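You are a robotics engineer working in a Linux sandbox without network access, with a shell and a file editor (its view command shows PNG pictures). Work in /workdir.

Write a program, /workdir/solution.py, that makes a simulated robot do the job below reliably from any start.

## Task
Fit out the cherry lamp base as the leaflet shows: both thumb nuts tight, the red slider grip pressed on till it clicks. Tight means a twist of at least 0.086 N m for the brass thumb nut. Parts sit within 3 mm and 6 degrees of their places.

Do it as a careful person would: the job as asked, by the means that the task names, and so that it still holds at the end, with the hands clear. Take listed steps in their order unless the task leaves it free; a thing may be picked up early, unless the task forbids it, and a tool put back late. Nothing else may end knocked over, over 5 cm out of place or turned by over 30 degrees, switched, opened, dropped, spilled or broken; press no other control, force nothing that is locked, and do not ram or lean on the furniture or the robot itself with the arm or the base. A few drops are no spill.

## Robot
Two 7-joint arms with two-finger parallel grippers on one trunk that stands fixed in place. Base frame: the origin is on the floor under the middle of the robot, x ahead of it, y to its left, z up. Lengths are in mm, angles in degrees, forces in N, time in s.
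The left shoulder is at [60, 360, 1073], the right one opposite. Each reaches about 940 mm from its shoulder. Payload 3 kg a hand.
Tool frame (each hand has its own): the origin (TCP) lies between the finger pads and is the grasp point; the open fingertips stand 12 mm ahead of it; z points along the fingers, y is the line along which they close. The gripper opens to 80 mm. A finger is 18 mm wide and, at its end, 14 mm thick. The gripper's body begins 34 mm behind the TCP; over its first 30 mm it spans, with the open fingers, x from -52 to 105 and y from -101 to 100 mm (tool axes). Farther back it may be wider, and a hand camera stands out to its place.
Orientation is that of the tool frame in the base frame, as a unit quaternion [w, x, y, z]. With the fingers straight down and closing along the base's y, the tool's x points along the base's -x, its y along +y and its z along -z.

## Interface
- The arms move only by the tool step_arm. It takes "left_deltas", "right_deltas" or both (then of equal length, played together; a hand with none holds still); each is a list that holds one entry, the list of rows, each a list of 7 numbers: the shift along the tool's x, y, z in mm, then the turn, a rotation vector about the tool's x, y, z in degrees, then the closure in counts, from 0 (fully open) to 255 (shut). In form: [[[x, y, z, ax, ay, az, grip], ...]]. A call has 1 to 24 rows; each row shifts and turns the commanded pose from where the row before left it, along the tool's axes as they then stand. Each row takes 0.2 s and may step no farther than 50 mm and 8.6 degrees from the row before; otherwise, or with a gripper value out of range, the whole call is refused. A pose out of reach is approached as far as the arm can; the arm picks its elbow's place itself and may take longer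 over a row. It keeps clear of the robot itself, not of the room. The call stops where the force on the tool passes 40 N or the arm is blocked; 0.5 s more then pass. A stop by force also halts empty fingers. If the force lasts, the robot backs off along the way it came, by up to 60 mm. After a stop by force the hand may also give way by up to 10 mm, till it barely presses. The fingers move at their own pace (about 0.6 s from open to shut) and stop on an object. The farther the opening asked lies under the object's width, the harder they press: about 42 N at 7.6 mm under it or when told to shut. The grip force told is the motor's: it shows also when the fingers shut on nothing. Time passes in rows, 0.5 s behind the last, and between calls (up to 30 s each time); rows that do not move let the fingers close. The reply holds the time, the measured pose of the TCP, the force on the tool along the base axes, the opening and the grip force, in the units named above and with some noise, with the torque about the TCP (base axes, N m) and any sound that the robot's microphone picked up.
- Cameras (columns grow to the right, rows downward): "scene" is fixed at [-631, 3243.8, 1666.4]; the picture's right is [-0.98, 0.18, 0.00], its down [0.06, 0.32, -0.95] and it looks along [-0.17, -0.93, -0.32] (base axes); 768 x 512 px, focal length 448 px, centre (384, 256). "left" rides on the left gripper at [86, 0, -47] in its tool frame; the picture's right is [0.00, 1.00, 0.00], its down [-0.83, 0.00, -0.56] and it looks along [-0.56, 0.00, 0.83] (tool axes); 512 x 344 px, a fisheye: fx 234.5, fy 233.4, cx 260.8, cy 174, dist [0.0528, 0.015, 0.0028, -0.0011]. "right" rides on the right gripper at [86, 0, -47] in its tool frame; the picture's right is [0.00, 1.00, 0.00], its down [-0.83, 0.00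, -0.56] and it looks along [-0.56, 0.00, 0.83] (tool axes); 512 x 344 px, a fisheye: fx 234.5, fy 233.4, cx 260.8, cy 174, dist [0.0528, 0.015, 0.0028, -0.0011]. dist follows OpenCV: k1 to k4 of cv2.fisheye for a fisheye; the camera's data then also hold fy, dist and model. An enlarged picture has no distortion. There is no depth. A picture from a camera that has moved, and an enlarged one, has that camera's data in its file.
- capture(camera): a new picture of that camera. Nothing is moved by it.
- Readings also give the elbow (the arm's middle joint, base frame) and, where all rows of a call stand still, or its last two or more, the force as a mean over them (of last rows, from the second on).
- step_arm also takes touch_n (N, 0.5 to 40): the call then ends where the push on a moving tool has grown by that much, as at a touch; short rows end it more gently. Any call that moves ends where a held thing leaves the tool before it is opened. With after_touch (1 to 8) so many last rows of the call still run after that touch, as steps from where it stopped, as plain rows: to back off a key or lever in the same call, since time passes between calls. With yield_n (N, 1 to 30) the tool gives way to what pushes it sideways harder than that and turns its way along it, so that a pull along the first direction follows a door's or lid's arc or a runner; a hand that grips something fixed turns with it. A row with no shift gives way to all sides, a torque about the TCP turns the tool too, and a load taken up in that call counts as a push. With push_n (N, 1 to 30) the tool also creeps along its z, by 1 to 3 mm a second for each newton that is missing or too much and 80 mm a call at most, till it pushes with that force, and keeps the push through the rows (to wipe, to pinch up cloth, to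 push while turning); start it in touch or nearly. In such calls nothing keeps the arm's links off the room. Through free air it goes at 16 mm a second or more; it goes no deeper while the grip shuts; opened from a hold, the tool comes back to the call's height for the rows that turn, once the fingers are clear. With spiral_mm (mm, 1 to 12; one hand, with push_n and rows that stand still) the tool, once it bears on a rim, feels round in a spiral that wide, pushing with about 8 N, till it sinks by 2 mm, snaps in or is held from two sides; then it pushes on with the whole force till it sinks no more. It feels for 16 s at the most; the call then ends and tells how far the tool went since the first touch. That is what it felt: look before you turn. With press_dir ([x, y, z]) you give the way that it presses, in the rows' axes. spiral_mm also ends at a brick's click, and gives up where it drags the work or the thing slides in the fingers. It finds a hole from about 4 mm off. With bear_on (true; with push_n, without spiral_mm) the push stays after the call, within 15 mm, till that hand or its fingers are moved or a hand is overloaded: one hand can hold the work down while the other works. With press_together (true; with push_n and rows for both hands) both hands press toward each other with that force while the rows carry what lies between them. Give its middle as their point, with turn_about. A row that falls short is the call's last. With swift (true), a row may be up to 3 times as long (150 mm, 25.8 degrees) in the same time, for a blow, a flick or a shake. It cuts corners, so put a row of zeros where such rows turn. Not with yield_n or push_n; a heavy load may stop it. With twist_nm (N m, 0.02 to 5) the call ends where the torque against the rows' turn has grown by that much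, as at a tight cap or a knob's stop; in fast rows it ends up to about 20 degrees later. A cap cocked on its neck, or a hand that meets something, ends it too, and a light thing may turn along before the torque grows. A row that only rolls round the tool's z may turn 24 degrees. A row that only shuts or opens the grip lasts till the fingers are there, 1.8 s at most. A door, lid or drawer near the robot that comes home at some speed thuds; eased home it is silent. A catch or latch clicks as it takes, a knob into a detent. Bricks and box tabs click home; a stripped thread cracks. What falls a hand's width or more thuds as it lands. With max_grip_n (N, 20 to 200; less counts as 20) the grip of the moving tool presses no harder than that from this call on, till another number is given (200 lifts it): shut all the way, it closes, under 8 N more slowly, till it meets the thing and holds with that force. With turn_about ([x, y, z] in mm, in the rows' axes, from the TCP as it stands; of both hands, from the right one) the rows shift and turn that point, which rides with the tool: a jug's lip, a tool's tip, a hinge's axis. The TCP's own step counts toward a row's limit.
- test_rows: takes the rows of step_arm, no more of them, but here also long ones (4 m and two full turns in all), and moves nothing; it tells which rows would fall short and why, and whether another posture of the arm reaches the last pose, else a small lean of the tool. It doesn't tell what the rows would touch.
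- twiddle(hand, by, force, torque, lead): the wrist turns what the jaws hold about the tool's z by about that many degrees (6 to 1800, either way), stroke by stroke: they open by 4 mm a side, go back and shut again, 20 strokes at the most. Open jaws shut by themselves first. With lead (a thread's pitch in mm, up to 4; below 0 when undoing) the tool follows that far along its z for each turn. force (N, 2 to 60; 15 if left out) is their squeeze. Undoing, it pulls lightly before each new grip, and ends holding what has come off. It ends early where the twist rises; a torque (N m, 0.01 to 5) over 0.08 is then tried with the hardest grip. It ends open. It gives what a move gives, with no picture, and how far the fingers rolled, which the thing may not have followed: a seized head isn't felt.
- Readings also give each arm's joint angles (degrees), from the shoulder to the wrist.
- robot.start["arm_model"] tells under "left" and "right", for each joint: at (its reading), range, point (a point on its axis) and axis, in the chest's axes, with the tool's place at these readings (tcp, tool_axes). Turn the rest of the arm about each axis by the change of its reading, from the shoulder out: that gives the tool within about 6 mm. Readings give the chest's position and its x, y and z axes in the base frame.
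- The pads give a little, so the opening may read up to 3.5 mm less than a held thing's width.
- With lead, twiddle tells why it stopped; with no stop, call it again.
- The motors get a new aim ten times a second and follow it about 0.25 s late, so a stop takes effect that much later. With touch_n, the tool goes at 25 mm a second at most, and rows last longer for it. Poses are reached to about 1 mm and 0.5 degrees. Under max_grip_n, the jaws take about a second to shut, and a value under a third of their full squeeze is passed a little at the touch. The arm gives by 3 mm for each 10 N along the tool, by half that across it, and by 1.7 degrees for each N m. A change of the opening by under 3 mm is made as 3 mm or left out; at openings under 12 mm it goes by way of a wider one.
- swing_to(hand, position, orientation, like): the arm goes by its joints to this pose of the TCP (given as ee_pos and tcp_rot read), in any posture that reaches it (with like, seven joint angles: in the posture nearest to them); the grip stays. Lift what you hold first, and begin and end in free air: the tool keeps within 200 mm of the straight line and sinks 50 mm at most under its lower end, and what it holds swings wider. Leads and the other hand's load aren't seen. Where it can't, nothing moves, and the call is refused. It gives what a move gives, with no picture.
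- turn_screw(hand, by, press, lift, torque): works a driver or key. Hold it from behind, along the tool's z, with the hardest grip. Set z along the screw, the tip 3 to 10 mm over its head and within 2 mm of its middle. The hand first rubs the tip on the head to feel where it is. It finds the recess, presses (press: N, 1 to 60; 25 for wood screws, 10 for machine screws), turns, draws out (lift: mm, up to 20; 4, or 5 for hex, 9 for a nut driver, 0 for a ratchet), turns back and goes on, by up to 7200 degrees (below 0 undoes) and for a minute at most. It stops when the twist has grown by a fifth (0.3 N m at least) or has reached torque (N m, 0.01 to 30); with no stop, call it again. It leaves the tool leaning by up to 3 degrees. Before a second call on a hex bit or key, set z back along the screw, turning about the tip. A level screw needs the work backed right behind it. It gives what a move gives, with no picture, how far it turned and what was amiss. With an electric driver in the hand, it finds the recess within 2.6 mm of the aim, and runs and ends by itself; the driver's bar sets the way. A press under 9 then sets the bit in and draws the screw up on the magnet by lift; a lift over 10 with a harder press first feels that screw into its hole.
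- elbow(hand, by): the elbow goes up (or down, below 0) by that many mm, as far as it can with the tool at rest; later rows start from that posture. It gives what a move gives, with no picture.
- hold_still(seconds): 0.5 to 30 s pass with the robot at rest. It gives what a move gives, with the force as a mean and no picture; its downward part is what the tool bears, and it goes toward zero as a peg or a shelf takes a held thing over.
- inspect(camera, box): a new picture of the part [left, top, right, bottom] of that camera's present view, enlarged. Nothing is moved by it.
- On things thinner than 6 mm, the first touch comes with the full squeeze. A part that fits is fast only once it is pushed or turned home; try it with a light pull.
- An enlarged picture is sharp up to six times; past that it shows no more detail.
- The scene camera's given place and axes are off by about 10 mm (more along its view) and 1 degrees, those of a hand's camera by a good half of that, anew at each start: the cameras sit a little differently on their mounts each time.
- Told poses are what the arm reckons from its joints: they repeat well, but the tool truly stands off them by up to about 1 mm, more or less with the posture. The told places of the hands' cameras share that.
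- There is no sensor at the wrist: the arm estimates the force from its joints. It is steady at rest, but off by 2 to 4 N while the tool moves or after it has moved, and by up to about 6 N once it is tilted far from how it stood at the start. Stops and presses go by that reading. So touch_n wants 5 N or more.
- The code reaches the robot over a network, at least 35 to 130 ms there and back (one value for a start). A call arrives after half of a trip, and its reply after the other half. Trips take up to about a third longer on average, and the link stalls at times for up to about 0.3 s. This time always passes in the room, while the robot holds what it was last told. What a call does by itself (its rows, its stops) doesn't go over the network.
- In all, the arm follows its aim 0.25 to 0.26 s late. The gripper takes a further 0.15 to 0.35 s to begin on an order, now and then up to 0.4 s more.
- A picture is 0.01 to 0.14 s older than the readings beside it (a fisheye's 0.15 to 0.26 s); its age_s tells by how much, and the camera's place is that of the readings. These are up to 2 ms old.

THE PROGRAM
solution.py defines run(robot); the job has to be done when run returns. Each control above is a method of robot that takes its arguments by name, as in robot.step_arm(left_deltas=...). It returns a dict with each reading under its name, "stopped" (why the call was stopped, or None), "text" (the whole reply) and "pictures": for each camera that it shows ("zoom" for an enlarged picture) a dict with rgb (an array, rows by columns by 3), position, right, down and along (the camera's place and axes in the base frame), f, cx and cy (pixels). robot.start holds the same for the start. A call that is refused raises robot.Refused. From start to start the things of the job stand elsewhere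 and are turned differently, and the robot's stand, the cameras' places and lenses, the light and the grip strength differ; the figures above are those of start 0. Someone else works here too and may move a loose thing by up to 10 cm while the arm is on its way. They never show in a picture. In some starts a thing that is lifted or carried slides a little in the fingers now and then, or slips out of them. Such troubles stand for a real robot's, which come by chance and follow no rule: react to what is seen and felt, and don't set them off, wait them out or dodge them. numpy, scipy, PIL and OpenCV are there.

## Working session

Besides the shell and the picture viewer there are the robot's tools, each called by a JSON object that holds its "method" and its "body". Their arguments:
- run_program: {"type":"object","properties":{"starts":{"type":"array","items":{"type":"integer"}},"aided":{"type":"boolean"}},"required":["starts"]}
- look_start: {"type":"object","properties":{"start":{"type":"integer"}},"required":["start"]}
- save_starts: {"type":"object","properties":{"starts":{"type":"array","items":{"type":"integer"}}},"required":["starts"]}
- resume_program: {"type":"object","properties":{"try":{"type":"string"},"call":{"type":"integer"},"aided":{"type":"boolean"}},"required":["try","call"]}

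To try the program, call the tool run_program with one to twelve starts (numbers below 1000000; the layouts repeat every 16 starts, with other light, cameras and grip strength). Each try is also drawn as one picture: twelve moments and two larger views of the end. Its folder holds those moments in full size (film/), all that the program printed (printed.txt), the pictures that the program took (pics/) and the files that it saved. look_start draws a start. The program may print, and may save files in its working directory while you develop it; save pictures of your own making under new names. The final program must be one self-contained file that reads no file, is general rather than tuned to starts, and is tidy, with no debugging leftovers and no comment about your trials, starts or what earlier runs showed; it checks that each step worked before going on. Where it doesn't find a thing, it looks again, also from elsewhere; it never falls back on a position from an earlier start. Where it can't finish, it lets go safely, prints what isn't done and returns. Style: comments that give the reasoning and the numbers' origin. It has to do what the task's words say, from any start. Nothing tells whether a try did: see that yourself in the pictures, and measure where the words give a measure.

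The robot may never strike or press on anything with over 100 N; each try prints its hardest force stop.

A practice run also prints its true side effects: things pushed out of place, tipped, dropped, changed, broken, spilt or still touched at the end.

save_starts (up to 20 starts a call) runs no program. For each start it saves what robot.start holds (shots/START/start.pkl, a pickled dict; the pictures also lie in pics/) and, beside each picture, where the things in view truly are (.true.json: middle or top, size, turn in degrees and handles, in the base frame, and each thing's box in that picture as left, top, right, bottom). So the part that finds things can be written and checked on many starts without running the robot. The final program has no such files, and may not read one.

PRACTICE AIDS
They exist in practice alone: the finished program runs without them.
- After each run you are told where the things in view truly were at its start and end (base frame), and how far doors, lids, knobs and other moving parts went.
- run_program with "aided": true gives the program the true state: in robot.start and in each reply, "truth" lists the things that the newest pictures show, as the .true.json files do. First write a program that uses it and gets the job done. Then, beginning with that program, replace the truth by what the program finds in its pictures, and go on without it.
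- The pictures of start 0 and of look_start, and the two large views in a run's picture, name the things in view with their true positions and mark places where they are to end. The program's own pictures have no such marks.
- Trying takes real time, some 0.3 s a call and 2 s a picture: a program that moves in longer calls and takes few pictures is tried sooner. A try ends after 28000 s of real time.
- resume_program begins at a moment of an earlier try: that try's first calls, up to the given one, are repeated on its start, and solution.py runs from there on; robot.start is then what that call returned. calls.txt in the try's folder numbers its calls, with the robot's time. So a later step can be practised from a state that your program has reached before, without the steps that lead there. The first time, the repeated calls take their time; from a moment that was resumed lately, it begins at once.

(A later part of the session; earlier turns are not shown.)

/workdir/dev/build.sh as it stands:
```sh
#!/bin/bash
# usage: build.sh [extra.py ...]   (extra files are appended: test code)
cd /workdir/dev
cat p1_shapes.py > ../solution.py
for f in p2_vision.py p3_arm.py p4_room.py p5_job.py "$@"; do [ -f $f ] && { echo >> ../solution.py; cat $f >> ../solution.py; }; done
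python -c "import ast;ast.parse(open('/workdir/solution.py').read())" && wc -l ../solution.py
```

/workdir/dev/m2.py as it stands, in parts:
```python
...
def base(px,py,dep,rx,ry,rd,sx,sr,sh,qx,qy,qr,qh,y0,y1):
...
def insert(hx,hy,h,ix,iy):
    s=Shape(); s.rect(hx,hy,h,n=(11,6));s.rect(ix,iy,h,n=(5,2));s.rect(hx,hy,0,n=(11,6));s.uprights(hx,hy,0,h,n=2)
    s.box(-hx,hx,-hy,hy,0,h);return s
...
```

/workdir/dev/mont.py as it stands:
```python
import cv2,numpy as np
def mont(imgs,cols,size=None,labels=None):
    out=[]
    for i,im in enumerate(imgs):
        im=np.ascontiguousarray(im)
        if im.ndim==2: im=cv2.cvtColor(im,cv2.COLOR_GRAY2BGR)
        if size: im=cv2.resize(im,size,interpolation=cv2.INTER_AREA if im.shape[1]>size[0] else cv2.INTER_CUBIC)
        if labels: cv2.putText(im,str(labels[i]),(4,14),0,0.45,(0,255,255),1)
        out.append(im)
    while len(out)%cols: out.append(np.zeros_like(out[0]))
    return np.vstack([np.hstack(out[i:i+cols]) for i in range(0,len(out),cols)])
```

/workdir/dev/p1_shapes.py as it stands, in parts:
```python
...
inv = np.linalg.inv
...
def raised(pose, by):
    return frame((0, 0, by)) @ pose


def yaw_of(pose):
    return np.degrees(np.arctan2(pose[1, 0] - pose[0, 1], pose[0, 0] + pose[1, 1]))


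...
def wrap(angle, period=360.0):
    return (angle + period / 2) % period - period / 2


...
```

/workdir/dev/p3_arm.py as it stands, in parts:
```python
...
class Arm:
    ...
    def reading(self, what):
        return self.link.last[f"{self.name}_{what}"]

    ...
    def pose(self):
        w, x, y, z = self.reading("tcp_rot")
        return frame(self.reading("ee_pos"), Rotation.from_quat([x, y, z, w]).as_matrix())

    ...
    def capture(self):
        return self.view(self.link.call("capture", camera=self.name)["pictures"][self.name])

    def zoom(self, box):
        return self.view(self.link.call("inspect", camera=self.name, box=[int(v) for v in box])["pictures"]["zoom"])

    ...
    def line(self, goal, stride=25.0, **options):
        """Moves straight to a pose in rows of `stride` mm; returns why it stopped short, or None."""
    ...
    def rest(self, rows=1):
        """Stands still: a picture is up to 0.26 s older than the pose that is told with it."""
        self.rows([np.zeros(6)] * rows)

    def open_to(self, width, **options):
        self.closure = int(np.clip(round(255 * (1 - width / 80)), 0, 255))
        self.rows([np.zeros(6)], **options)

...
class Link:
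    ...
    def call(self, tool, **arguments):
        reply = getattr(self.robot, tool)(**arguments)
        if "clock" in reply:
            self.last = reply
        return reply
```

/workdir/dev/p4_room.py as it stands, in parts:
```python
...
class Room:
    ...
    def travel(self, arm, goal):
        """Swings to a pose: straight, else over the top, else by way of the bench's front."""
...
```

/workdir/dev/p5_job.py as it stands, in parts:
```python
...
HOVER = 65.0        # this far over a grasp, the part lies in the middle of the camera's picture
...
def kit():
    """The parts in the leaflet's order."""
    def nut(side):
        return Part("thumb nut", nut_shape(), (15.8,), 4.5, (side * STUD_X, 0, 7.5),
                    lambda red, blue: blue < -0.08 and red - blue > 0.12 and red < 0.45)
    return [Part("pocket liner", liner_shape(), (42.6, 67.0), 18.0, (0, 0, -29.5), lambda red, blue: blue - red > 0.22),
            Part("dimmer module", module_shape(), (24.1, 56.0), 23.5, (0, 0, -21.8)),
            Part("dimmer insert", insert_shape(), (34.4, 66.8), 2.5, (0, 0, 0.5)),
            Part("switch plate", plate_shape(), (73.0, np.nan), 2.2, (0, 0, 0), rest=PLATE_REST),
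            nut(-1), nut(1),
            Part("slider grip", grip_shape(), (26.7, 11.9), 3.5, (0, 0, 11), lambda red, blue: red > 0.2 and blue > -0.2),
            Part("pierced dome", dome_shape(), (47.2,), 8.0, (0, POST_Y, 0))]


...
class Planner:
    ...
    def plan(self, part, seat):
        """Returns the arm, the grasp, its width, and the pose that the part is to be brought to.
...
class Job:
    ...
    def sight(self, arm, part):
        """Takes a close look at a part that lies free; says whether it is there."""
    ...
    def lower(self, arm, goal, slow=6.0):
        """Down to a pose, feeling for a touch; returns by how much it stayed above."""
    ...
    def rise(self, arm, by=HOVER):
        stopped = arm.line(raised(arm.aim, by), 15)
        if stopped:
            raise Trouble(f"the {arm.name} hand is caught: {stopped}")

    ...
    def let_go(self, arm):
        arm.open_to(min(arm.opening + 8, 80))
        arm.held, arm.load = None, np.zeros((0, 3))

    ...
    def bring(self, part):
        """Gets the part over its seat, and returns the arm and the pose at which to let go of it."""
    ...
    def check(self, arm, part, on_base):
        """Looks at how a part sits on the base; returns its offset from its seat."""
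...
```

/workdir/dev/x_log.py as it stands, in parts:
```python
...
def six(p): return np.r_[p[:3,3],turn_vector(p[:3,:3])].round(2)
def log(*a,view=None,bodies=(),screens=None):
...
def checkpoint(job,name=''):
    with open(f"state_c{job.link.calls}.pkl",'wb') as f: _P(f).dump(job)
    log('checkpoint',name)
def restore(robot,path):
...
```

{"method": "run_program", "body": {"starts": [1]}}

```text
start 1: the program ran to its end; ended at 207 s after 159 calls; force stops 0; side effects: none; picture: runs/016_start1/film.png
truly, at the start (base frame, mm): cherry lamp base middle [785.0, -172.0, 785.0], turned -99.0 degrees; pocket liner middle [630.0, -115.0, 753.0], turned -169.0 degrees; dimmer module middle [790.0, 17.0, 760.0], turned -2.0 degrees; dimmer insert middle [632.0, 72.0, 745.0], turned -55.0 degrees; stepped switch plate middle [792.0, -412.0, 756.0], turned 0.0 degrees; pierced dome middle [561.0, -325.0, 758.0], turned -21.0 degrees; brass thumb nut middle [623.0, -442.0, 745.0], turned 168.0 degrees; brass thumb nut middle [696.0, -431.0, 745.0], turned 127.0 degrees; slider grip middle [642.0, -260.0, 746.0], turned 43.0 degrees; small buffing block middle [587.0, 200.0, 758.0], turned -84.0 degrees; dusting brush middle [662.0, 160.0, 775.0], turned -90.0 degrees; filler wax stick middle [652.0, 220.0, 771.0], turned -90.0 degrees; sealed polish flask middle [712.0, 215.0, 776.0], turned -90.0 degrees; sealed wax pot middle [787.0, 210.0, 757.0], turned -90.0 degrees
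truly, at the end (base frame, mm): cherry lamp base middle [785.0, -172.0, 785.0], turned -99.0 degrees; pocket liner middle [760.0, -168.0, 769.0], turned -99.0 degrees; dimmer module middle [760.0, -167.0, 783.0], turned 81.0 degrees; dimmer insert middle [760.0, -168.0, 791.0], turned 82.0 degrees; stepped switch plate middle [792.0, -412.0, 756.0], turned 0.0 degrees; pierced dome middle [561.0, -325.0, 758.0], turned -21.0 degrees; brass thumb nut middle [696.0, -431.0, 745.0], turned 127.0 degrees; slider grip middle [642.0, -260.0, 746.0], turned 43.0 degrees; leaflet middle [1014.0, -179.0, 873.0], turned -90.0 degrees; dusting brush middle [662.0, 160.0, 775.0], turned -90.0 degrees; sealed polish flask middle [712.0, 215.0, 776.0], turned -90.0 degrees; sealed wax pot middle [787.0, 210.0, 757.0], turned -90.0 degrees; filler wax stick middle [652.0, 220.0, 771.0], turned -90.0 degrees; small buffing block middle [587.0, 200.0, 758.0], turned -84.0 degrees
.37 -1.34 -0.11 -0.29  0.14] [0.9, -2.3, 4.7] None
[90 c66] check dimmer module 0.67 [-0.04 -0.11 -0.58 -0.32 -0.33  0.02] #8
[90 c66] checkpoint dimmer module
[90 c66] plan dimmer insert right merit 10.8 yaw -54 lean 0 clear [8. 3.] to seat 81
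[97 c69] sight dimmer insert 0.17 [ 0.08  4.23 -0.   -0.   -0.    2.75] #9
[119 c99] found switch plate [(np.float64(0.72), array([ 797., -417.,  740.])), (np.float64(0.98), array([ 792., -412.,  752.]))]
[119 c99] found dimmer insert [(np.float64(1.37), array([569.,  -1., 741.])), (np.float64(0.73), array([576., -11., 741.])), (np.float64(0.7), array([561.,  10., 741.]))]
[119 c99] found pierced dome [(np.float64(1.09), array([ 561., -326.,  740.]))]
[119 c99] found slider grip [(np.float64(1.28), array([ 642., -260.,  740.])), (np.float64(0.94), array([ 644., -263.,  740.]))]
[119 c99] found thumb nut [(np.float64(1.06), array([ 622., -443.,  740.])), (np.float64(0.91), array([ 695., -431.,  740.]))]
[119 c99] found thumb nut [(np.float64(0.91), array([ 695., -431.,  740.]))]
[119 c99] plan dimmer insert right merit 10.9 yaw -55 lean 0 clear [12.  3.] to seat 81
[137 c103] sight dimmer insert 0.73 [ 0.07 -0.6  -0.11  0.   -0.   -0.05] #10
[142 c106] lower [ 0.06  0.5  -0.06  0.05  0.1  -0.23] [1.1, -1.4, 1.1] None
[143 c107] closed 33.9 34.4 24.6 [ 0.01  0.58 -0.16  0.05  0.1  -0.23] [1.1, -1.4, 1.2]
[149 c110] load dimmer insert 0.76 [-0.95  0.12  0.46  0.04 -0.19  0.1 ] 33.9 #11
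[149 c111] base 0.7 [-0.43  0.05  0.23  0.   -0.01  0.2 ] #12
[150 c112] checkpoint over dimmer insert
[155 c114] lower [-0.33 -0.6   0.05 -0.1   0.16 -0.06] [0.8, -2.5, 2.4] None
[158 c117] check dimmer insert 0.76 [ 0.14  1.02  1.09 -0.09 -0.33 -0.01] #13
[158 c117] checkpoint dimmer insert
[166 c122] touch 15.0 14.9 [1.4, -0.6, 0.8]
[168 c124] touch 14.0 13.8 [1.5, -0.8, 1.1]
[170 c126] touch 13.0 13.0 [1.9, -1.0, 1.4]
[172 c128] touch 12.0 12.1 [1.6, -1.4, 1.7]
[174 c130] touch 11.0 12.0 [1.4, -1.6, 3.8]
[176 c132] touch 10.0 12.0 [0.4, -1.6, 6.1]
[178 c134] touch 9.0 12.0 [-0.7, -1.8, 8.5]
[180 c136] touch 8.0 12.0 [-1.6, -2.1, 10.7]
[188 c142] touch 15.0 15.15 [0.6, -1.4, -0.4]
[190 c144] touch 14.0 14.05 [0.6, -1.2, -0.3]
[192 c146] touch 13.0 12.95 [0.7, -1.1, 0.1]
[194 c148] touch 12.0 11.95 [1.0, -1.0, -0.3]
[197 c150] touch 11.0 11.55 [1.6, -0.1, 2.2]
[199 c152] touch 10.0 11.55 [0.2, -0.8, 4.3]
[201 c154] touch 9.0 11.55 [2.4, -1.2, 5.4]
[203 c156] touch 8.0 11.55 [-1.5, -1.5, 8.0]
[205 c158] touch 7.0 11.55 [0.5, -1.7, 9.1]
```

```bash
cd /workdir/dev && ls ../runs/016_start1/*.pkl | grep state; grep -n "lower\|check \|base \|load " ../runs/016_start1/printed.txt; cat > x_t2.py <<'EOF'
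def run(robot):
    job=restore(robot,'/workdir/runs/016_start1/state_c117.pkl')
    part=job.parts[3]
    arm, grasp, width, goal, final = job.planner.plan(part, job.base.pose@part.seat)
    arm.open_to(78)
    job.room.travel(arm, raised(part.pose @ grasp, HOVER))
    job.sight(arm,part)
    for tip in (5,4,3,2,1,0,-1,-2):
        part.tip=tip
        hand=part.pose@part.grasp(0,0)
        if abs(wrap(yaw_of(hand@np.diag([-1.,1,-1,1]))-yaw_of(arm.pose@np.diag([-1.,1,-1,1]))))>90: hand=part.pose@part.grasp(180,0)
        job.lower(arm,hand)
        arm.open_to(0,max_grip_n=20); arm.rest(2)
        log('tip',tip,round(arm.pose[2,3]-12-part.pose[2,3],2),arm.opening,arm.reading('grasp_force'),arm.reading('force'))
        if tip in (0,): 
            v=arm.capture(); log('view',view=arm.zoom((100,120,420,344)))
        arm.open_to(78)
EOF
./build.sh x_log.py x_t2.py
```

```text
../runs/016_start1/state_c112.pkl
../runs/016_start1/state_c117.pkl
../runs/016_start1/state_c31.pkl
../runs/016_start1/state_c44.pkl
../runs/016_start1/state_c49.pkl
../runs/016_start1/state_c61.pkl
../runs/016_start1/state_c66.pkl
12:[49 c38] lower [-0.43  0.22  0.31 -0.   -0.    0.05] [0.9, -1.5, 1.0] None
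14:[54 c42] load pocket liner 0.53 [ 1.16 -0.02 -0.39  0.13 -0.02  0.05] 42.0 #2
15:[54 c43] base 0.68 [-0.43  1.23  0.37  0.01 -0.01 -0.08] #3
17:[60 c46] lower [-0.37 -0.29 -0.25 -0.06 -0.11  0.22] [0.5, 0.1, 1.6] None
18:[63 c49] check pocket liner 0.46 [ 0.18 -0.87 -1.86  0.82 -0.45  0.44] #4
22:[74 c55] lower [ 0.02  0.17  0.22 -0.08 -0.03 -0.09] [0.9, -0.4, 2.8] None
24:[81 c59] load dimmer module 0.63 [ 0.15  0.1   0.17 -0.19 -0.56  0.02] 24.4 #6
25:[81 c60] base 0.68 [ 0.73  0.26  0.16  0.01 -0.01  0.02] #7
27:[87 c63] lower [-1.02 -0.37 -1.34 -0.11 -0.29  0.14] [0.9, -2.3, 4.7] None
28:[90 c66] check dimmer module 0.67 [-0.04 -0.11 -0.58 -0.32 -0.33  0.02] #8
40:[142 c106] lower [ 0.06  0.5  -0.06  0.05  0.1  -0.23] [1.1, -1.4, 1.1] None
42:[149 c110] load dimmer insert 0.76 [-0.95  0.12  0.46  0.04 -0.19  0.1 ] 33.9 #11
43:[149 c111] base 0.7 [-0.43  0.05  0.23  0.   -0.01  0.2 ] #12
45:[155 c114] lower [-0.33 -0.6   0.05 -0.1   0.16 -0.06] [0.8, -2.5, 2.4] None
46:[158 c117] check dimmer insert 0.76 [ 0.14  1.02  1.09 -0.09 -0.33 -0.01] #13
1516 ../solution.py
```

{"method": "resume_program", "body": {"try": "runs/016_start1", "call": 117}}

```text
start 1: the program ran to its end; ended at 206 s after 38 calls; force stops 0; side effects: dm plate is still touched; picture: runs/017_start1/film.png
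truly, at the start (base frame, mm): cherry lamp base middle [785.0, -172.0, 785.0], turned -99.0 degrees; pocket liner middle [630.0, -115.0, 753.0], turned -169.0 degrees; dimmer module middle [790.0, 17.0, 760.0], turned -2.0 degrees; dimmer insert middle [632.0, 72.0, 745.0], turned -55.0 degrees; stepped switch plate middle [792.0, -412.0, 756.0], turned 0.0 degrees; pierced dome middle [561.0, -325.0, 758.0], turned -21.0 degrees; brass thumb nut middle [623.0, -442.0, 745.0], turned 168.0 degrees; brass thumb nut middle [696.0, -431.0, 745.0], turned 127.0 degrees; slider grip middle [642.0, -260.0, 746.0], turned 43.0 degrees; small buffing block middle [587.0, 200.0, 758.0], turned -84.0 degrees; dusting brush middle [662.0, 160.0, 775.0], turned -90.0 degrees; filler wax stick middle [652.0, 220.0, 771.0], turned -90.0 degrees; sealed polish flask middle [712.0, 215.0, 776.0], turned -90.0 degrees; sealed wax pot middle [787.0, 210.0, 757.0], turned -90.0 degrees
truly, at the end (base frame, mm): cherry lamp base middle [785.0, -172.0, 785.0], turned -99.0 degrees; pocket liner middle [760.0, -168.0, 769.0], turned -99.0 degrees; dimmer module middle [760.0, -167.0, 783.0], turned 81.0 degrees; dimmer insert middle [760.0, -168.0, 791.0], turned 82.0 degrees; stepped switch plate middle [792.0, -411.0, 756.0], turned 0.0 degrees; pierced dome middle [561.0, -325.0, 758.0], turned -21.0 degrees; brass thumb nut middle [623.0, -442.0, 745.0], turned 168.0 degrees; brass thumb nut middle [696.0, -431.0, 745.0], turned 127.0 degrees; slider grip middle [642.0, -260.0, 746.0], turned 43.0 degrees; leaflet middle [1014.0, -179.0, 873.0], turned -90.0 degrees
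[158 c117] plan switch plate right merit 11.0 yaw 0 lean 0 clear [12.  3.] to seat 82
[162 c120] sight switch plate 0.7 [-0.48 -0.32 -0.01  0.   -0.01 -0.26] #1
[167 c122] lower [-0.05  0.36  0.01  0.22  0.11 -0.16] [0.7, -1.3, 2.7] None
[170 c124] tip 5 5.09 61.9 20.8 [1.1, -1.2, 2.5]
[172 c126] lower [-0.35  0.46  0.01  0.22  0.11 -0.27] [0.6, -0.9, 2.2] None
[174 c128] tip 4 4.19 61.9 16.8 [0.2, -0.7, 3.1]
[176 c130] lower [-0.25 -0.04  0.11  0.22 -0.01 -0.27] [0.2, -1.3, 1.7] None
[179 c132] tip 3 2.79 61.9 20.8 [0.3, -1.5, 1.8]
[181 c134] lower [ 0.05  0.16 -0.09  0.11 -0.01 -0.27] [0.2, -1.5, 2.3] None
[184 c136] tip 2 2.09 61.9 20.8 [0.7, -1.2, 1.3]
[186 c138] lower [-0.05  0.16 -0.99 -0.   -0.01 -0.27] [0.5, -1.2, 3.4] None
[188 c140] tip 1 2.09 61.9 20.6 [1.0, -1.9, 2.8]
[190 c142] lower [ 0.45  0.46 -1.99 -0.   -0.01  0.19] [0.0, -1.3, 5.3] None
[193 c144] tip 0 2.09 61.9 20.7 [0.4, 0.5, 4.4]
[193 c146] view #2
[196 c148] lower [-0.05  0.06 -2.99 -0.   -0.12  0.19] [-1.1, -1.1, 4.8] None
[199 c150] tip -1 1.99 61.9 20.8 [0.9, -1.8, 6.3]
[202 c152] lower [-0.85  0.06 -3.99 -0.   -0.01  0.19] [0.9, -0.7, 0.7] stopped in row 1 (right hand): the force on the tool changed by as much as was asked; the commanded pose now lies on the row's line, as far along as the tool got
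[205 c154] tip -2 1.89 61.9 21.3 [1.3, -0.6, 3.5]
```

```bash
cd /workdir/dev && sed -i 's/plate_shape(), (73.0, np.nan), 2.2/plate_shape(), (61.5, np.nan), 2.8/' p5_job.py && cat > x_t2.py <<'EOF'
def run(robot):
    job=restore(robot,'/workdir/runs/016_start1/state_c117.pkl')
    part=job.parts[3]
    arm,hand,on_base=job.bring(part); checkpoint(job,'over '+part.name)
    job.lower(arm,hand,14)
    job.let_go(arm); job.rise(arm); job.check(arm,part,on_base); part.done=True
    checkpoint(job,part.name)
    part=job.parts[4]
    arm,hand,on_base=job.bring(part); checkpoint(job,'over '+part.name)
    job.lower(arm,raised(hand,6),6)
    for i in range(8):
        arm.line(raised(arm.aim,-1)); arm.rest(3)
        f=arm.reading('force')
        log('touch',six(inv(hand)@arm.aim)[:3],six(inv(hand)@arm.pose)[:3],f)
        if abs(f[2])>6: break
    checkpoint(job,'on stud')
    for i in range(4):
        r=job.link.call('twiddle',hand=arm.name,by=720,lead=0.7,torque=0.12)
        print(r['text']); log('tw',six(inv(hand)@arm.pose))
        if r['stopped']: break
    arm.aim=arm.pose; arm.closure=int(255*(1-arm.opening/80))
    job.rise(arm); job.check(arm,part,on_base)
EOF
./build.sh x_log.py x_t2.py
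```

```text
1521 ../solution.py
```

{"method": "resume_program", "body": {"try": "runs/016_start1", "call": 117}}

```text
start 1: the program ran to its end; ended at 375 s after 44 calls; force stops 0; side effects: none; picture: runs/018_start1/film.png
truly, at the start (base frame, mm): cherry lamp base middle [785.0, -172.0, 785.0], turned -99.0 degrees; pocket liner middle [630.0, -115.0, 753.0], turned -169.0 degrees; dimmer module middle [790.0, 17.0, 760.0], turned -2.0 degrees; dimmer insert middle [632.0, 72.0, 745.0], turned -55.0 degrees; stepped switch plate middle [792.0, -412.0, 756.0], turned 0.0 degrees; pierced dome middle [561.0, -325.0, 758.0], turned -21.0 degrees; brass thumb nut middle [623.0, -442.0, 745.0], turned 168.0 degrees; brass thumb nut middle [696.0, -431.0, 745.0], turned 127.0 degrees; slider grip middle [642.0, -260.0, 746.0], turned 43.0 degrees; small buffing block middle [587.0, 200.0, 758.0], turned -84.0 degrees; dusting brush middle [662.0, 160.0, 775.0], turned -90.0 degrees; filler wax stick middle [652.0, 220.0, 771.0], turned -90.0 degrees; sealed polish flask middle [712.0, 215.0, 776.0], turned -90.0 degrees; sealed wax pot middle [787.0, 210.0, 757.0], turned -90.0 degrees
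truly, at the end (base frame, mm): cherry lamp base middle [784.0, -172.0, 785.0], turned -99.0 degrees; dimmer module middle [759.0, -167.0, 783.0], turned 82.0 degrees; dimmer insert middle [760.0, -168.0, 791.0], turned 82.0 degrees; stepped switch plate middle [759.0, -167.0, 790.0], turned 81.0 degrees; pierced dome middle [561.0, -325.0, 758.0], turned -21.0 degrees; brass thumb nut middle [766.0, -122.0, 799.0], turned -136.0 degrees; brass thumb nut middle [696.0, -431.0, 745.0], turned 127.0 degrees; slider grip middle [642.0, -260.0, 746.0], turned 43.0 degrees; leaflet middle [1014.0, -179.0, 873.0], turned -90.0 degrees; dusting brush middle [662.0, 160.0, 775.0], turned -90.0 degrees; sealed wax pot middle [787.0, 210.0, 757.0], turned -90.0 degrees; sealed polish flask middle [712.0, 215.0, 776.0], turned -90.0 degrees; filler wax stick middle [652.0, 220.0, 771.0], turned -90.0 degrees; small buffing block middle [587.0, 200.0, 758.0], turned -84.0 degrees
.1
left_grasp_force: 0.1
left_joint angles: [-24.1, -33.6, -0.3, 149.7, -0.1, 64.1, -24.4]
left_elbow: [-37.0, 317.2, 1381.8]
right_ee_pos: [765.5, -122.8, 814.1]
right_tcp_rot: [-0.005, -0.047, 0.999, 0.004]
right_force: [2.3, -1.8, 1.3]
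right_mean force: [2.24, -1.58, 1.29]
right_ft_torque: [0.17, 0.37, 0.01]
right_grip_width: 24.6
right_grasp_force: 0.2
right_joint angles: [16.9, 54.0, 2.1, 73.8, -1.4, 52.7, 13.7]
right_elbow: [350.2, -269.1, 1192.1]
chest position: [0.2, -0.2, 1073.0]
chest axes: [[1.0, 0.0, 0.0], [0.0, 1.0, 0.0], [0.0, 0.0, 1.0]]
fingers rolled: 720.0
strokes: 6
[262 c157] tw [-0.81 -0.09 -3.81 -0.37  0.21  0.83]
clock: 312.9
left_ee_pos: [390.2, 509.7, 1079.8]
left_tcp_rot: [-0.001, 0.001, 1.0, -0.001]
left_force: [0.6, -0.7, -1.9]
left_mean force: [0.55, -0.71, -1.92]
left_ft_torque: [0.11, 0.18, 0.07]
left_grip_width: 80.1
left_grasp_force: 0.1
left_joint angles: [-24.1, -33.6, -0.3, 149.7, -0.1, 64.1, -24.4]
left_elbow: [-37.0, 317.2, 1381.8]
right_ee_pos: [765.4, -122.9, 812.3]
right_tcp_rot: [-0.008, -0.043, 0.999, 0.002]
right_force: [1.7, 0.6, 0.7]
right_mean force: [1.55, 0.6, 0.69]
right_ft_torque: [-0.11, 0.28, -0.11]
right_grip_width: 24.6
right_grasp_force: 0.0
right_joint angles: [16.9, 54.4, 2.3, 73.4, -1.6, 53.1, 14.3]
right_elbow: [350.9, -268.2, 1189.9]
chest position: [0.2, -0.2, 1073.0]
chest axes: [[1.0, 0.0, 0.0], [0.0, 1.0, 0.0], [0.0, 0.0, 1.0]]
fingers rolled: 720.0
strokes: 6
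[313 c158] tw [-0.71 -0.18 -2.01 -0.16  0.57  1.29]
clock: 373.5
left_ee_pos: [390.2, 509.7, 1079.8]
left_tcp_rot: [-0.001, 0.001, 1.0, -0.001]
left_force: [1.2, -1.4, -1.4]
left_mean force: [1.27, -1.43, -1.38]
left_ft_torque: [0.28, 0.1, -0.03]
left_grip_width: 80.1
left_grasp_force: 0.0
left_joint angles: [-24.0, -33.6, -0.4, 149.7, -0.1, 64.1, -24.4]
left_elbow: [-37.0, 317.2, 1381.8]
right_ee_pos: [765.8, -122.6, 810.9]
right_tcp_rot: [-0.007, -0.351, 0.936, 0.003]
right_force: [1.9, -0.3, -0.5]
right_mean force: [1.85, -0.39, -0.58]
right_ft_torque: [-0.02, 0.38, 0.13]
right_grip_width: 24.6
right_grasp_force: 0.1
right_joint angles: [12.5, 55.0, 8.6, 73.0, -8.4, 53.4, -18.6]
right_elbow: [355.9, -282.1, 1187.1]
chest position: [0.2, -0.2, 1073.0]
chest axes: [[1.0, 0.0, 0.0], [0.0, 1.0, 0.0], [0.0, 0.0, 1.0]]
fingers rolled: 702.0
strokes: 7
stopped: the twist at the wrist rose to the torque asked for
[374 c159] tw [ -1.15   0.07  -0.61  -0.17   0.51 -34.89]
[375 c161] check thumb nut 0.72 [-0.11 -0.15  0.47  0.   -0.43 -0.  ] #8
```

```bash
cd /workdir/runs/018_start1 && grep -v "^left_\|^chest\|joint angles\|elbow" printed.txt | head -60; python -c "
import sys; sys.path.insert(0,'/workdir/dev')
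import cv2,glob,numpy as np
from mont import mont
fs=sorted(glob.glob('o*.jpg'))
cv2.imwrite('/tmp/m.png',mont([cv2.imread(f) for f in fs],4,(450,450),fs))
"
```

```text
[158 c117] plan switch plate right merit 11.0 yaw 0 lean 0 clear [12.  3.] to seat 82
[162 c120] sight switch plate 0.7 [-0.64  0.2   0.24  0.    0.   -0.08] #1
[167 c123] lower [-0.19 -0.52  0.86 -0.12 -0.11 -0.21] [1.3, -0.7, 1.9] None
[168 c124] closed 61.9 61.5 25.7 [-0.19 -0.32  0.56 -0.12 -0.11 -0.21] [1.4, -1.1, 1.7]
[172 c127] load switch plate 0.57 [0.48 0.03 0.58 0.2  0.03 0.03] 61.9 #2
[172 c128] base 0.66 [-0.13 -0.38 -0.29 -0.02 -0.   -0.13] #3
[173 c129] checkpoint over switch plate
[178 c131] lower [-0.27 -0.23 -0.38  0.25  0.15  0.17] [-0.4, -0.7, 0.6] None
[181 c134] check switch plate 0.65 [-0.76  0.83 -0.13  0.42 -0.02 -0.16] #4
[181 c134] checkpoint switch plate
[181 c134] plan thumb nut right merit 14.1 yaw -60 lean 0 clear [12.  8.] to seat 6
[188 c137] sight thumb nut 0.68 [ 0.58  0.52 -0.   -0.   -0.   -0.  ] #5
[193 c140] lower [ 0.33  0.52 -0.13  0.01  0.26 -0.14] [0.8, -1.5, 2.3] None
[194 c141] closed 14.8 15.8 25.6 [ 0.28  0.61 -0.33  0.01  0.26 -0.14] [0.7, -1.7, 2.3]
[199 c144] load thumb nut 0.83 [ 0.35 -0.97  0.41 -0.14  0.1   0.1 ] 14.8 #6
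[199 c145] base 0.63 [ 0.44 -0.45  0.12  0.    0.01 -0.22] #7
[200 c146] checkpoint over thumb nut
[204 c148] lower [ 0.28 -0.18  0.19 -0.01  0.12 -0.32] [1.8, 0.4, 1.4] None
[206 c150] touch [ 0.03  0.01 -5.  ] [ 0.4  -0.05 -5.81] [2.9, 0.4, 0.8]
[208 c152] touch [ 0.02  0.01 -4.  ] [ 0.4  -0.05 -5.81] [2.5, 0.3, 3.4]
[210 c154] touch [ 0.02  0.01 -3.  ] [ 0.4  -0.05 -5.81] [1.6, -0.1, 5.2]
[212 c156] touch [ 0.01  0.   -2.  ] [ 0.3  -0.06 -5.81] [0.9, -0.4, 6.9]
[212 c156] checkpoint on stud
clock: 261.7
right_ee_pos: [765.5, -122.8, 814.1]
right_tcp_rot: [-0.005, -0.047, 0.999, 0.004]
right_force: [2.3, -1.8, 1.3]
right_mean force: [2.24, -1.58, 1.29]
right_ft_torque: [0.17, 0.37, 0.01]
right_grip_width: 24.6
right_grasp_force: 0.2
fingers rolled: 720.0
strokes: 6
[262 c157] tw [-0.81 -0.09 -3.81 -0.37  0.21  0.83]
clock: 312.9
right_ee_pos: [765.4, -122.9, 812.3]
right_tcp_rot: [-0.008, -0.043, 0.999, 0.002]
right_force: [1.7, 0.6, 0.7]
right_mean force: [1.55, 0.6, 0.69]
right_ft_torque: [-0.11, 0.28, -0.11]
right_grip_width: 24.6
right_grasp_force: 0.0
fingers rolled: 720.0
strokes: 6
[313 c158] tw [-0.71 -0.18 -2.01 -0.16  0.57  1.29]
clock: 373.5
right_ee_pos: [765.8, -122.6, 810.9]
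right_tcp_rot: [-0.007, -0.351, 0.936, 0.003]
right_force: [1.9, -0.3, -0.5]
right_mean force: [1.85, -0.39, -0.58]
right_ft_torque: [-0.02, 0.38, 0.13]
right_grip_width: 24.6
right_grasp_force: 0.1
fingers rolled: 702.0
strokes: 7
stopped: the twist at the wrist rose to the torque asked for
[374 c159] tw [ -1.15   0.07  -0.61  -0.17   0.51 -34.89]
[375 c161] check thumb nut 0.72 [-0.11 -0.15  0.47  0.   -0.43 -0.  ] #8
```

View /tmp/m.png

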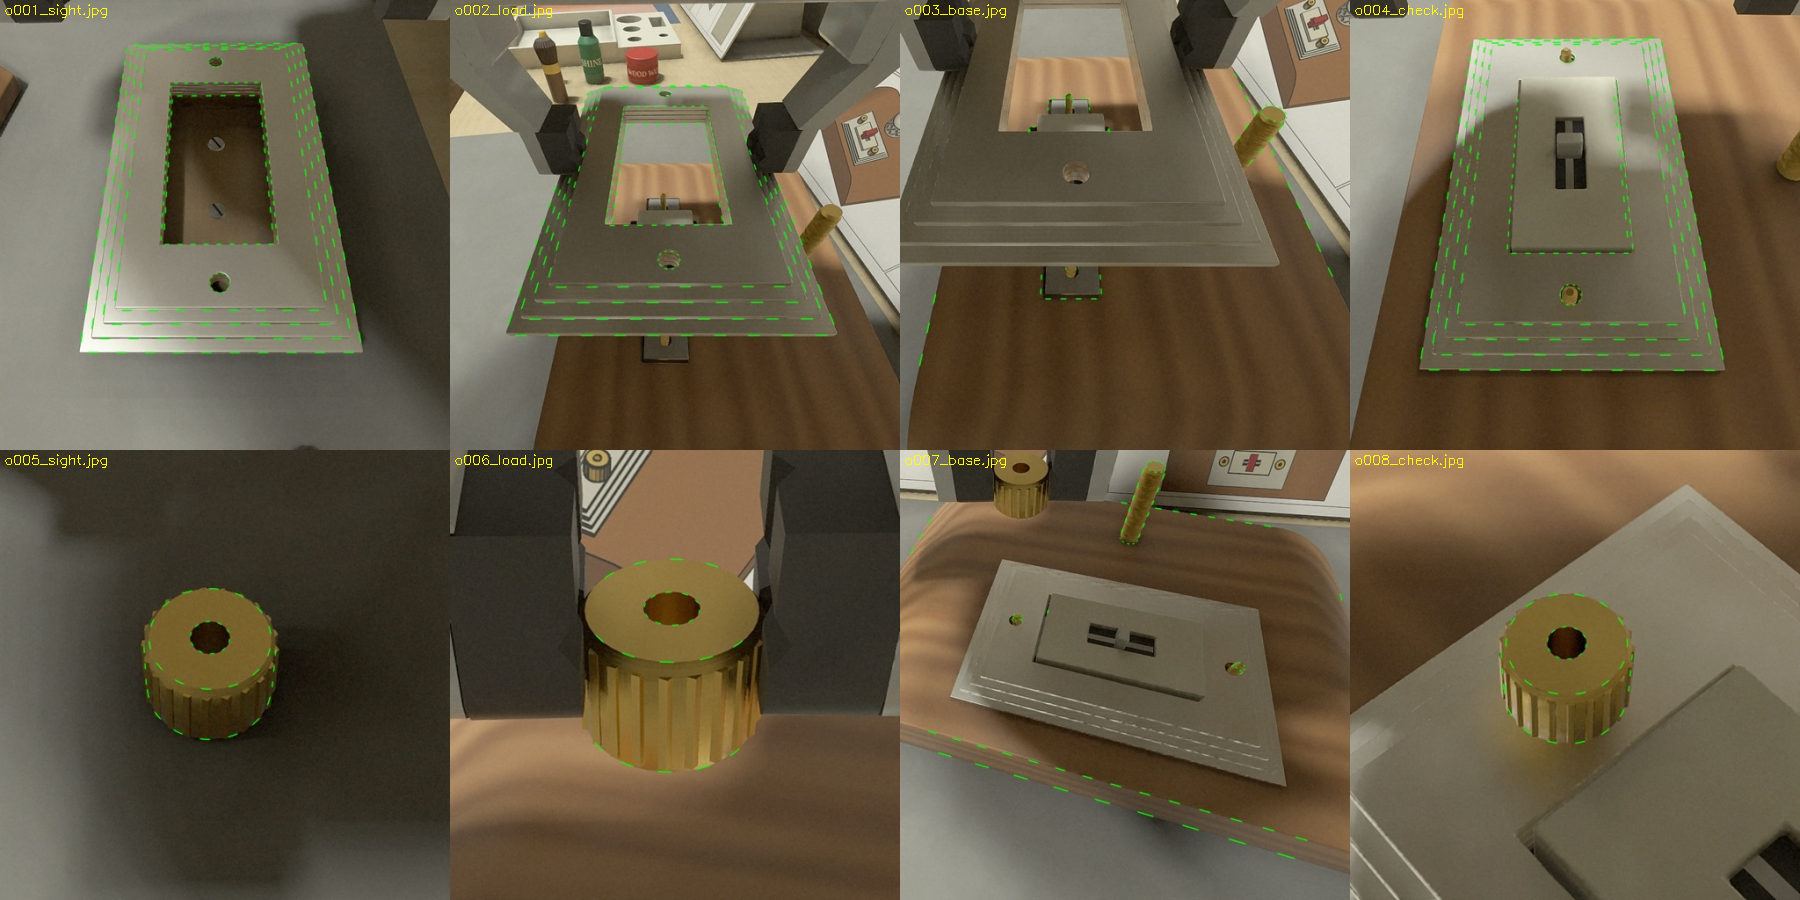

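```bash
cd /workdir/dev
tail -5 ../runs/018_start1/calls.txt; ls ../runs/018_start1 | grep state; cat > x_t2.py <<'EOF'
def short(r): return ' | '.join(l for l in r['text'].split('\n') if not l.startswith(('left_','chest','right_j','right_el','right_ee','right_tcp')))
def run(robot):
    job=restore(robot,'/workdir/runs/018_start1/state_c156.pkl'); job.link.calls=161
    arm=job.arms[1]; arm.aim=arm.pose; arm.closure=int(255*(1-arm.opening/80)); arm.held=None; arm.load=np.zeros((0,3))
    part=job.parts[4]; part.done=True; part.pose=job.base.pose@part.seat
    part=job.parts[5]
    arm,hand,on_base=job.bring(part); checkpoint(job,'over '+part.name)
    job.lower(arm,raised(hand,5),6)
    for i in range(3):
        r=job.link.call('twiddle',hand=arm.name,by=1800,lead=0.8,torque=0.12)
        print(short(r)); log('tw',six(inv(hand)@arm.pose))
        if r['stopped']: break
    arm.aim=arm.pose; arm.closure=int(255*(1-arm.opening/80))
    checkpoint(job,'nut tight')
    job.rise(arm); job.check(arm,part,on_base); part.done=True
    part=job.parts[6]
    arm,hand,on_base=job.bring(part); checkpoint(job,'over '+part.name)
    job.lower(arm,raised(hand,9),6)
    for i in range(22):
        arm.line(raised(arm.aim,-1)); arm.rest(2)
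        f=arm.reading('force')
        log('touch',six(inv(hand)@arm.aim)[:3],six(inv(hand)@arm.pose)[:3],f,arm.opening)
        if abs(f[2])>24: break
    checkpoint(job,'pressed')
    arm.line(raised(arm.pose,0.0))
    job.let_go(arm); job.rise(arm); job.check(arm,part,on_base); part.done=True
    part=job.parts[7]; part.squeeze=20
    arm,hand,on_base=job.bring(part); checkpoint(job,'over '+part.name)
    job.lower(arm,hand,14)
    job.let_go(arm); job.rise(arm); job.check(arm,part,on_base); part.done=True
EOF
./build.sh x_log.py x_t2.py
```

```text
157 261.7 s twiddle
158 312.9 s twiddle
159 373.5 s twiddle
160 375.1 s step_arm
161 375.2 s inspect
state_c129.pkl
state_c134.pkl
state_c146.pkl
state_c156.pkl
1529 ../solution.py
```

{"method": "resume_program", "body": {"try": "runs/018_start1", "call": 161}}

```text
start 1: the program ran to its end; ended at 640 s after 95 calls; force stops 0; side effects: none; picture: runs/019_start1/film.png
truly, at the start (base frame, mm): cherry lamp base middle [785.0, -172.0, 785.0], turned -99.0 degrees; pocket liner middle [630.0, -115.0, 753.0], turned -169.0 degrees; dimmer module middle [790.0, 17.0, 760.0], turned -2.0 degrees; dimmer insert middle [632.0, 72.0, 745.0], turned -55.0 degrees; stepped switch plate middle [792.0, -412.0, 756.0], turned 0.0 degrees; pierced dome middle [561.0, -325.0, 758.0], turned -21.0 degrees; brass thumb nut middle [623.0, -442.0, 745.0], turned 168.0 degrees; brass thumb nut middle [696.0, -431.0, 745.0], turned 127.0 degrees; slider grip middle [642.0, -260.0, 746.0], turned 43.0 degrees; small buffing block middle [587.0, 200.0, 758.0], turned -84.0 degrees; dusting brush middle [662.0, 160.0, 775.0], turned -90.0 degrees; filler wax stick middle [652.0, 220.0, 771.0], turned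 -90.0 degrees; sealed polish flask middle [712.0, 215.0, 776.0], turned -90.0 degrees; sealed wax pot middle [787.0, 210.0, 757.0], turned -90.0 degrees
truly, at the end (base frame, mm): cherry lamp base middle [784.0, -172.0, 785.0], turned -99.0 degrees; pocket liner middle [759.0, -168.0, 769.0], turned -99.0 degrees; dimmer module middle [759.0, -167.0, 783.0], turned 81.0 degrees; dimmer insert middle [759.0, -168.0, 791.0], turned 81.0 degrees; stepped switch plate middle [759.0, -167.0, 790.0], turned 81.0 degrees; pierced dome middle [833.0, -179.0, 804.0], turned -15.0 degrees; brass thumb nut middle [765.0, -123.0, 799.0], turned -136.0 degrees; brass thumb nut middle [751.0, -214.0, 799.0], turned 166.0 degrees; slider grip middle [757.0, -183.0, 803.0], turned -45.0 degrees; leaflet middle [1014.0, -179.0, 873.0], turned -90.0 degrees; dusting brush middle [662.0, 160.0, 775.0], turned -90.0 degrees; sealed wax pot middle [787.0, 210.0, 757.0], turned -90.0 degrees; sealed polish flask middle [712.0, 215.0, 776.0], turned -90.0 degrees; filler wax stick middle [652.0, 220.0, 771.0], turned -90.0 degrees
  0.01 -0.   -0.27] #7
[570 c192] checkpoint over slider grip
[574 c194] lower [ 0.62  0.11 -0.23  0.14 -0.21 -0.09] [2.5, 0.2, -1.5] None
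[575 c196] touch [-0.09  0.01 -8.  ] [ 0.33  0.15 -8.33] [2.7, 0.2, -0.9] 26.3
[577 c198] touch [-0.07  0.   -7.  ] [ 0.37  0.35 -7.33] [2.7, 0.0, -1.0] 26.3
[579 c200] touch [-0.06  0.   -6.  ] [ 0.55  0.12 -6.53] [2.4, -0.3, -0.7] 26.3
[581 c202] touch [-0.05  0.   -5.  ] [ 0.27  0.16 -5.43] [1.6, 0.2, -0.6] 26.3
[583 c204] touch [-0.04  0.   -4.  ] [ 0.27  0.16 -5.13] [1.8, 0.0, 1.4] 26.3
[584 c206] touch [-0.03  0.   -3.  ] [ 0.27  0.16 -5.13] [1.3, -0.1, 2.0] 26.3
[586 c208] touch [-0.02  0.   -2.  ] [ 0.25  0.06 -5.13] [0.4, -0.3, 3.9] 26.3
[588 c210] touch [-0.01  0.   -1.  ] [ 0.25  0.06 -5.13] [-0.4, -0.6, 5.6] 26.3
[590 c212] touch [0. 0. 0.] [ 0.24 -0.04 -5.13] [-1.2, -0.8, 7.3] 26.3
[592 c214] touch [ 0.01 -0.    1.  ] [ 0.21 -0.23 -5.13] [-1.4, -0.9, 9.0] 26.3
[594 c216] touch [ 0.02 -0.    2.  ] [ 0.46 -0.58 -5.13] [-2.0, -1.2, 10.5] 26.3
[595 c218] touch [ 0.03 -0.    3.  ] [ 0.47 -0.48 -5.13] [-0.8, -1.5, 11.9] 26.3
[597 c220] touch [ 0.04 -0.    4.  ] [ 0.46 -0.58 -5.13] [-1.5, -1.7, 13.5] 26.3
[599 c222] touch [ 0.05 -0.    5.  ] [ 0.36 -0.56 -5.13] [-2.4, -2.1, 15.3] 26.3
[601 c224] touch [ 0.06 -0.    6.  ] [ 0.34 -0.66 -5.13] [-3.2, -2.3, 17.0] 26.6
[602 c226] touch [ 0.07 -0.    7.  ] [ 0.34 -0.66 -5.13] [-4.2, -2.5, 18.7] 26.6
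[604 c228] touch [ 0.09 -0.01  8.  ] [ 0.33 -0.76 -5.13] [-4.9, -2.9, 20.5] 26.6
[606 c230] touch [ 0.1  -0.01  9.  ] [ 0.31 -0.86 -5.03] [-5.5, -3.1, 22.0] 26.6
[608 c232] touch [ 0.11 -0.01 10.  ] [ 0.09 -1.02 -4.83] [-6.3, -3.3, 23.8] 26.6
[610 c234] touch [ 0.12 -0.01 11.  ] [ 0.03 -1.42 -4.53] [-6.5, -3.6, 24.3] 26.6
[610 c234] checkpoint pressed
[614 c238] check slider grip 0.31 [ 0.62  0.15  6.81  0.18 -0.09 -0.16] #8
[614 c238] plan pierced dome right merit 14.1 yaw 0 lean 0 clear [12.  8.] to seat 6
[618 c241] sight pierced dome 0.53 [ 1.    0.13  0.05 -0.    0.   -0.  ] #9
[623 c244] lower [ 0.63  0.03  0.07  0.22  0.11 -0.12] [0.8, 0.8, 2.2] None
[625 c245] closed 46.2 47.2 16.7 [ 0.33  0.03  0.07  0.22  0.11 -0.12] [0.1, 0.6, 1.7]
[631 c249] load pierced dome 0.69 [-0.3  -0.13  0.7  -0.11  0.35  0.1 ] 46.2 #10
[631 c250] base 0.72 [-0.21 -0.67  0.04 -0.01  0.03 -0.18] #11
[632 c251] checkpoint over pierced dome
[637 c253] lower [-0.66  0.17 -0.16 -0.1   0.1   0.13] [0.2, 0.7, -0.1] None
[640 c256] check pierced dome 0.53 [ 0.15  0.13  0.51  0.12 -0.1  -0.  ] #12
```

```bash
cd /workdir/runs/019_start1 && head -22 printed.txt | cut -c1-420; python -c "
import sys; sys.path.insert(0,'/workdir/dev')
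import cv2,glob,numpy as np
from mont import mont
fs=sorted(glob.glob('o*.jpg'))[4:]
cv2.imwrite('/tmp/m.png',mont([cv2.imread(f) for f in fs],4,(450,450),fs))
"
```

```text
[375 c161] plan thumb nut right merit 14.1 yaw 0 lean 0 clear [12.  8.] to seat 6
[379 c164] sight thumb nut 0.72 [ 1.07  0.11 -0.02 -0.   -0.    0.  ] #1
[385 c167] lower [-0.2  -0.41  0.64 -0.    0.11 -0.  ] [1.6, 0.8, 0.4] None
[386 c168] closed 15.1 15.8 25.4 [-0.1  -0.41  0.64 -0.    0.11 -0.  ] [1.7, 0.9, 0.6]
[389 c171] load thumb nut 0.86 [ 0.56 -0.12  0.27  0.05 -0.03 -0.02] 15.1 #2
[389 c172] base 0.64 [ 0.46 -0.66 -0.03 -0.03 -0.01  0.34] #3
[390 c173] checkpoint over thumb nut
[394 c175] lower [ 0.19  0.04  0.46 -0.31  0.04  0.01] [0.6, -0.4, 1.3] stopped in row 5 (right hand): the force on the tool changed by as much as was asked; the commanded pose now lies on the row's line, as far along as the tool got
clock: 455.6 | right_force: [1.1, 0.3, -0.4] | right_mean force: [1.1, 0.31, -0.36] | right_ft_torque: [-0.01, 0.23, 0.02] | right_grip_width: 24.9 | right_grasp_force: 0.1 | fingers rolled: 1010.0 | strokes: 7
[456 c176] tw [ -1.31   0.87  -2.45   0.15   0.64 110.92]
clock: 516.7 | right_force: [1.5, -2.4, 0.5] | right_mean force: [1.56, -2.03, 0.2] | right_ft_torque: [0.06, 0.17, -0.26] | right_grip_width: 24.9 | right_grasp_force: 0.0 | fingers rolled: 900.0 | strokes: 6
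[517 c177] tw [ -1.27   0.48  -0.95  -0.39   0.61 111.66]
clock: 552.8 | right_force: [1.8, -1.8, 0.4] | right_mean force: [1.85, -1.87, 0.3] | right_ft_torque: [0.08, 0.26, -0.22] | right_grip_width: 24.9 | right_grasp_force: 0.0 | fingers rolled: 282.0 | strokes: 4 | stopped: the twist at the wrist rose to the torque asked for
[553 c178] tw [ -0.32   0.08  -0.64  -0.73  -0.34 -13.49]
[553 c178] checkpoint nut tight
[554 c180] check thumb nut 0.59 [-0.14  0.46 -0.24 -0.25 -0.03  0.  ] #4
[554 c180] plan slider grip right merit 14.2 yaw 42 lean 0 clear [12. 12.] to seat 82
[558 c183] sight slider grip 0.65 [ 0.18 -0.85 -0.04 -0.   -0.    0.36] #5
[562 c186] lower [-0.61 -0.33  0.05 -0.04  0.11  0.06] [1.9, -1.0, 0.2] None
[564 c187] closed 26.6 26.7 24.7 [-0.61 -0.33  0.05 -0.04  0.11  0.06] [1.8, -0.9, 0.3]
[568 c190] load slider grip 0.67 [ 2.47 -0.16 -0.94  0.02  0.74  0.05] 26.3 #6
[568 c191] base 0.66 [-0.16  0.2   0.16  0.01 -0.   -0.27] #7
```

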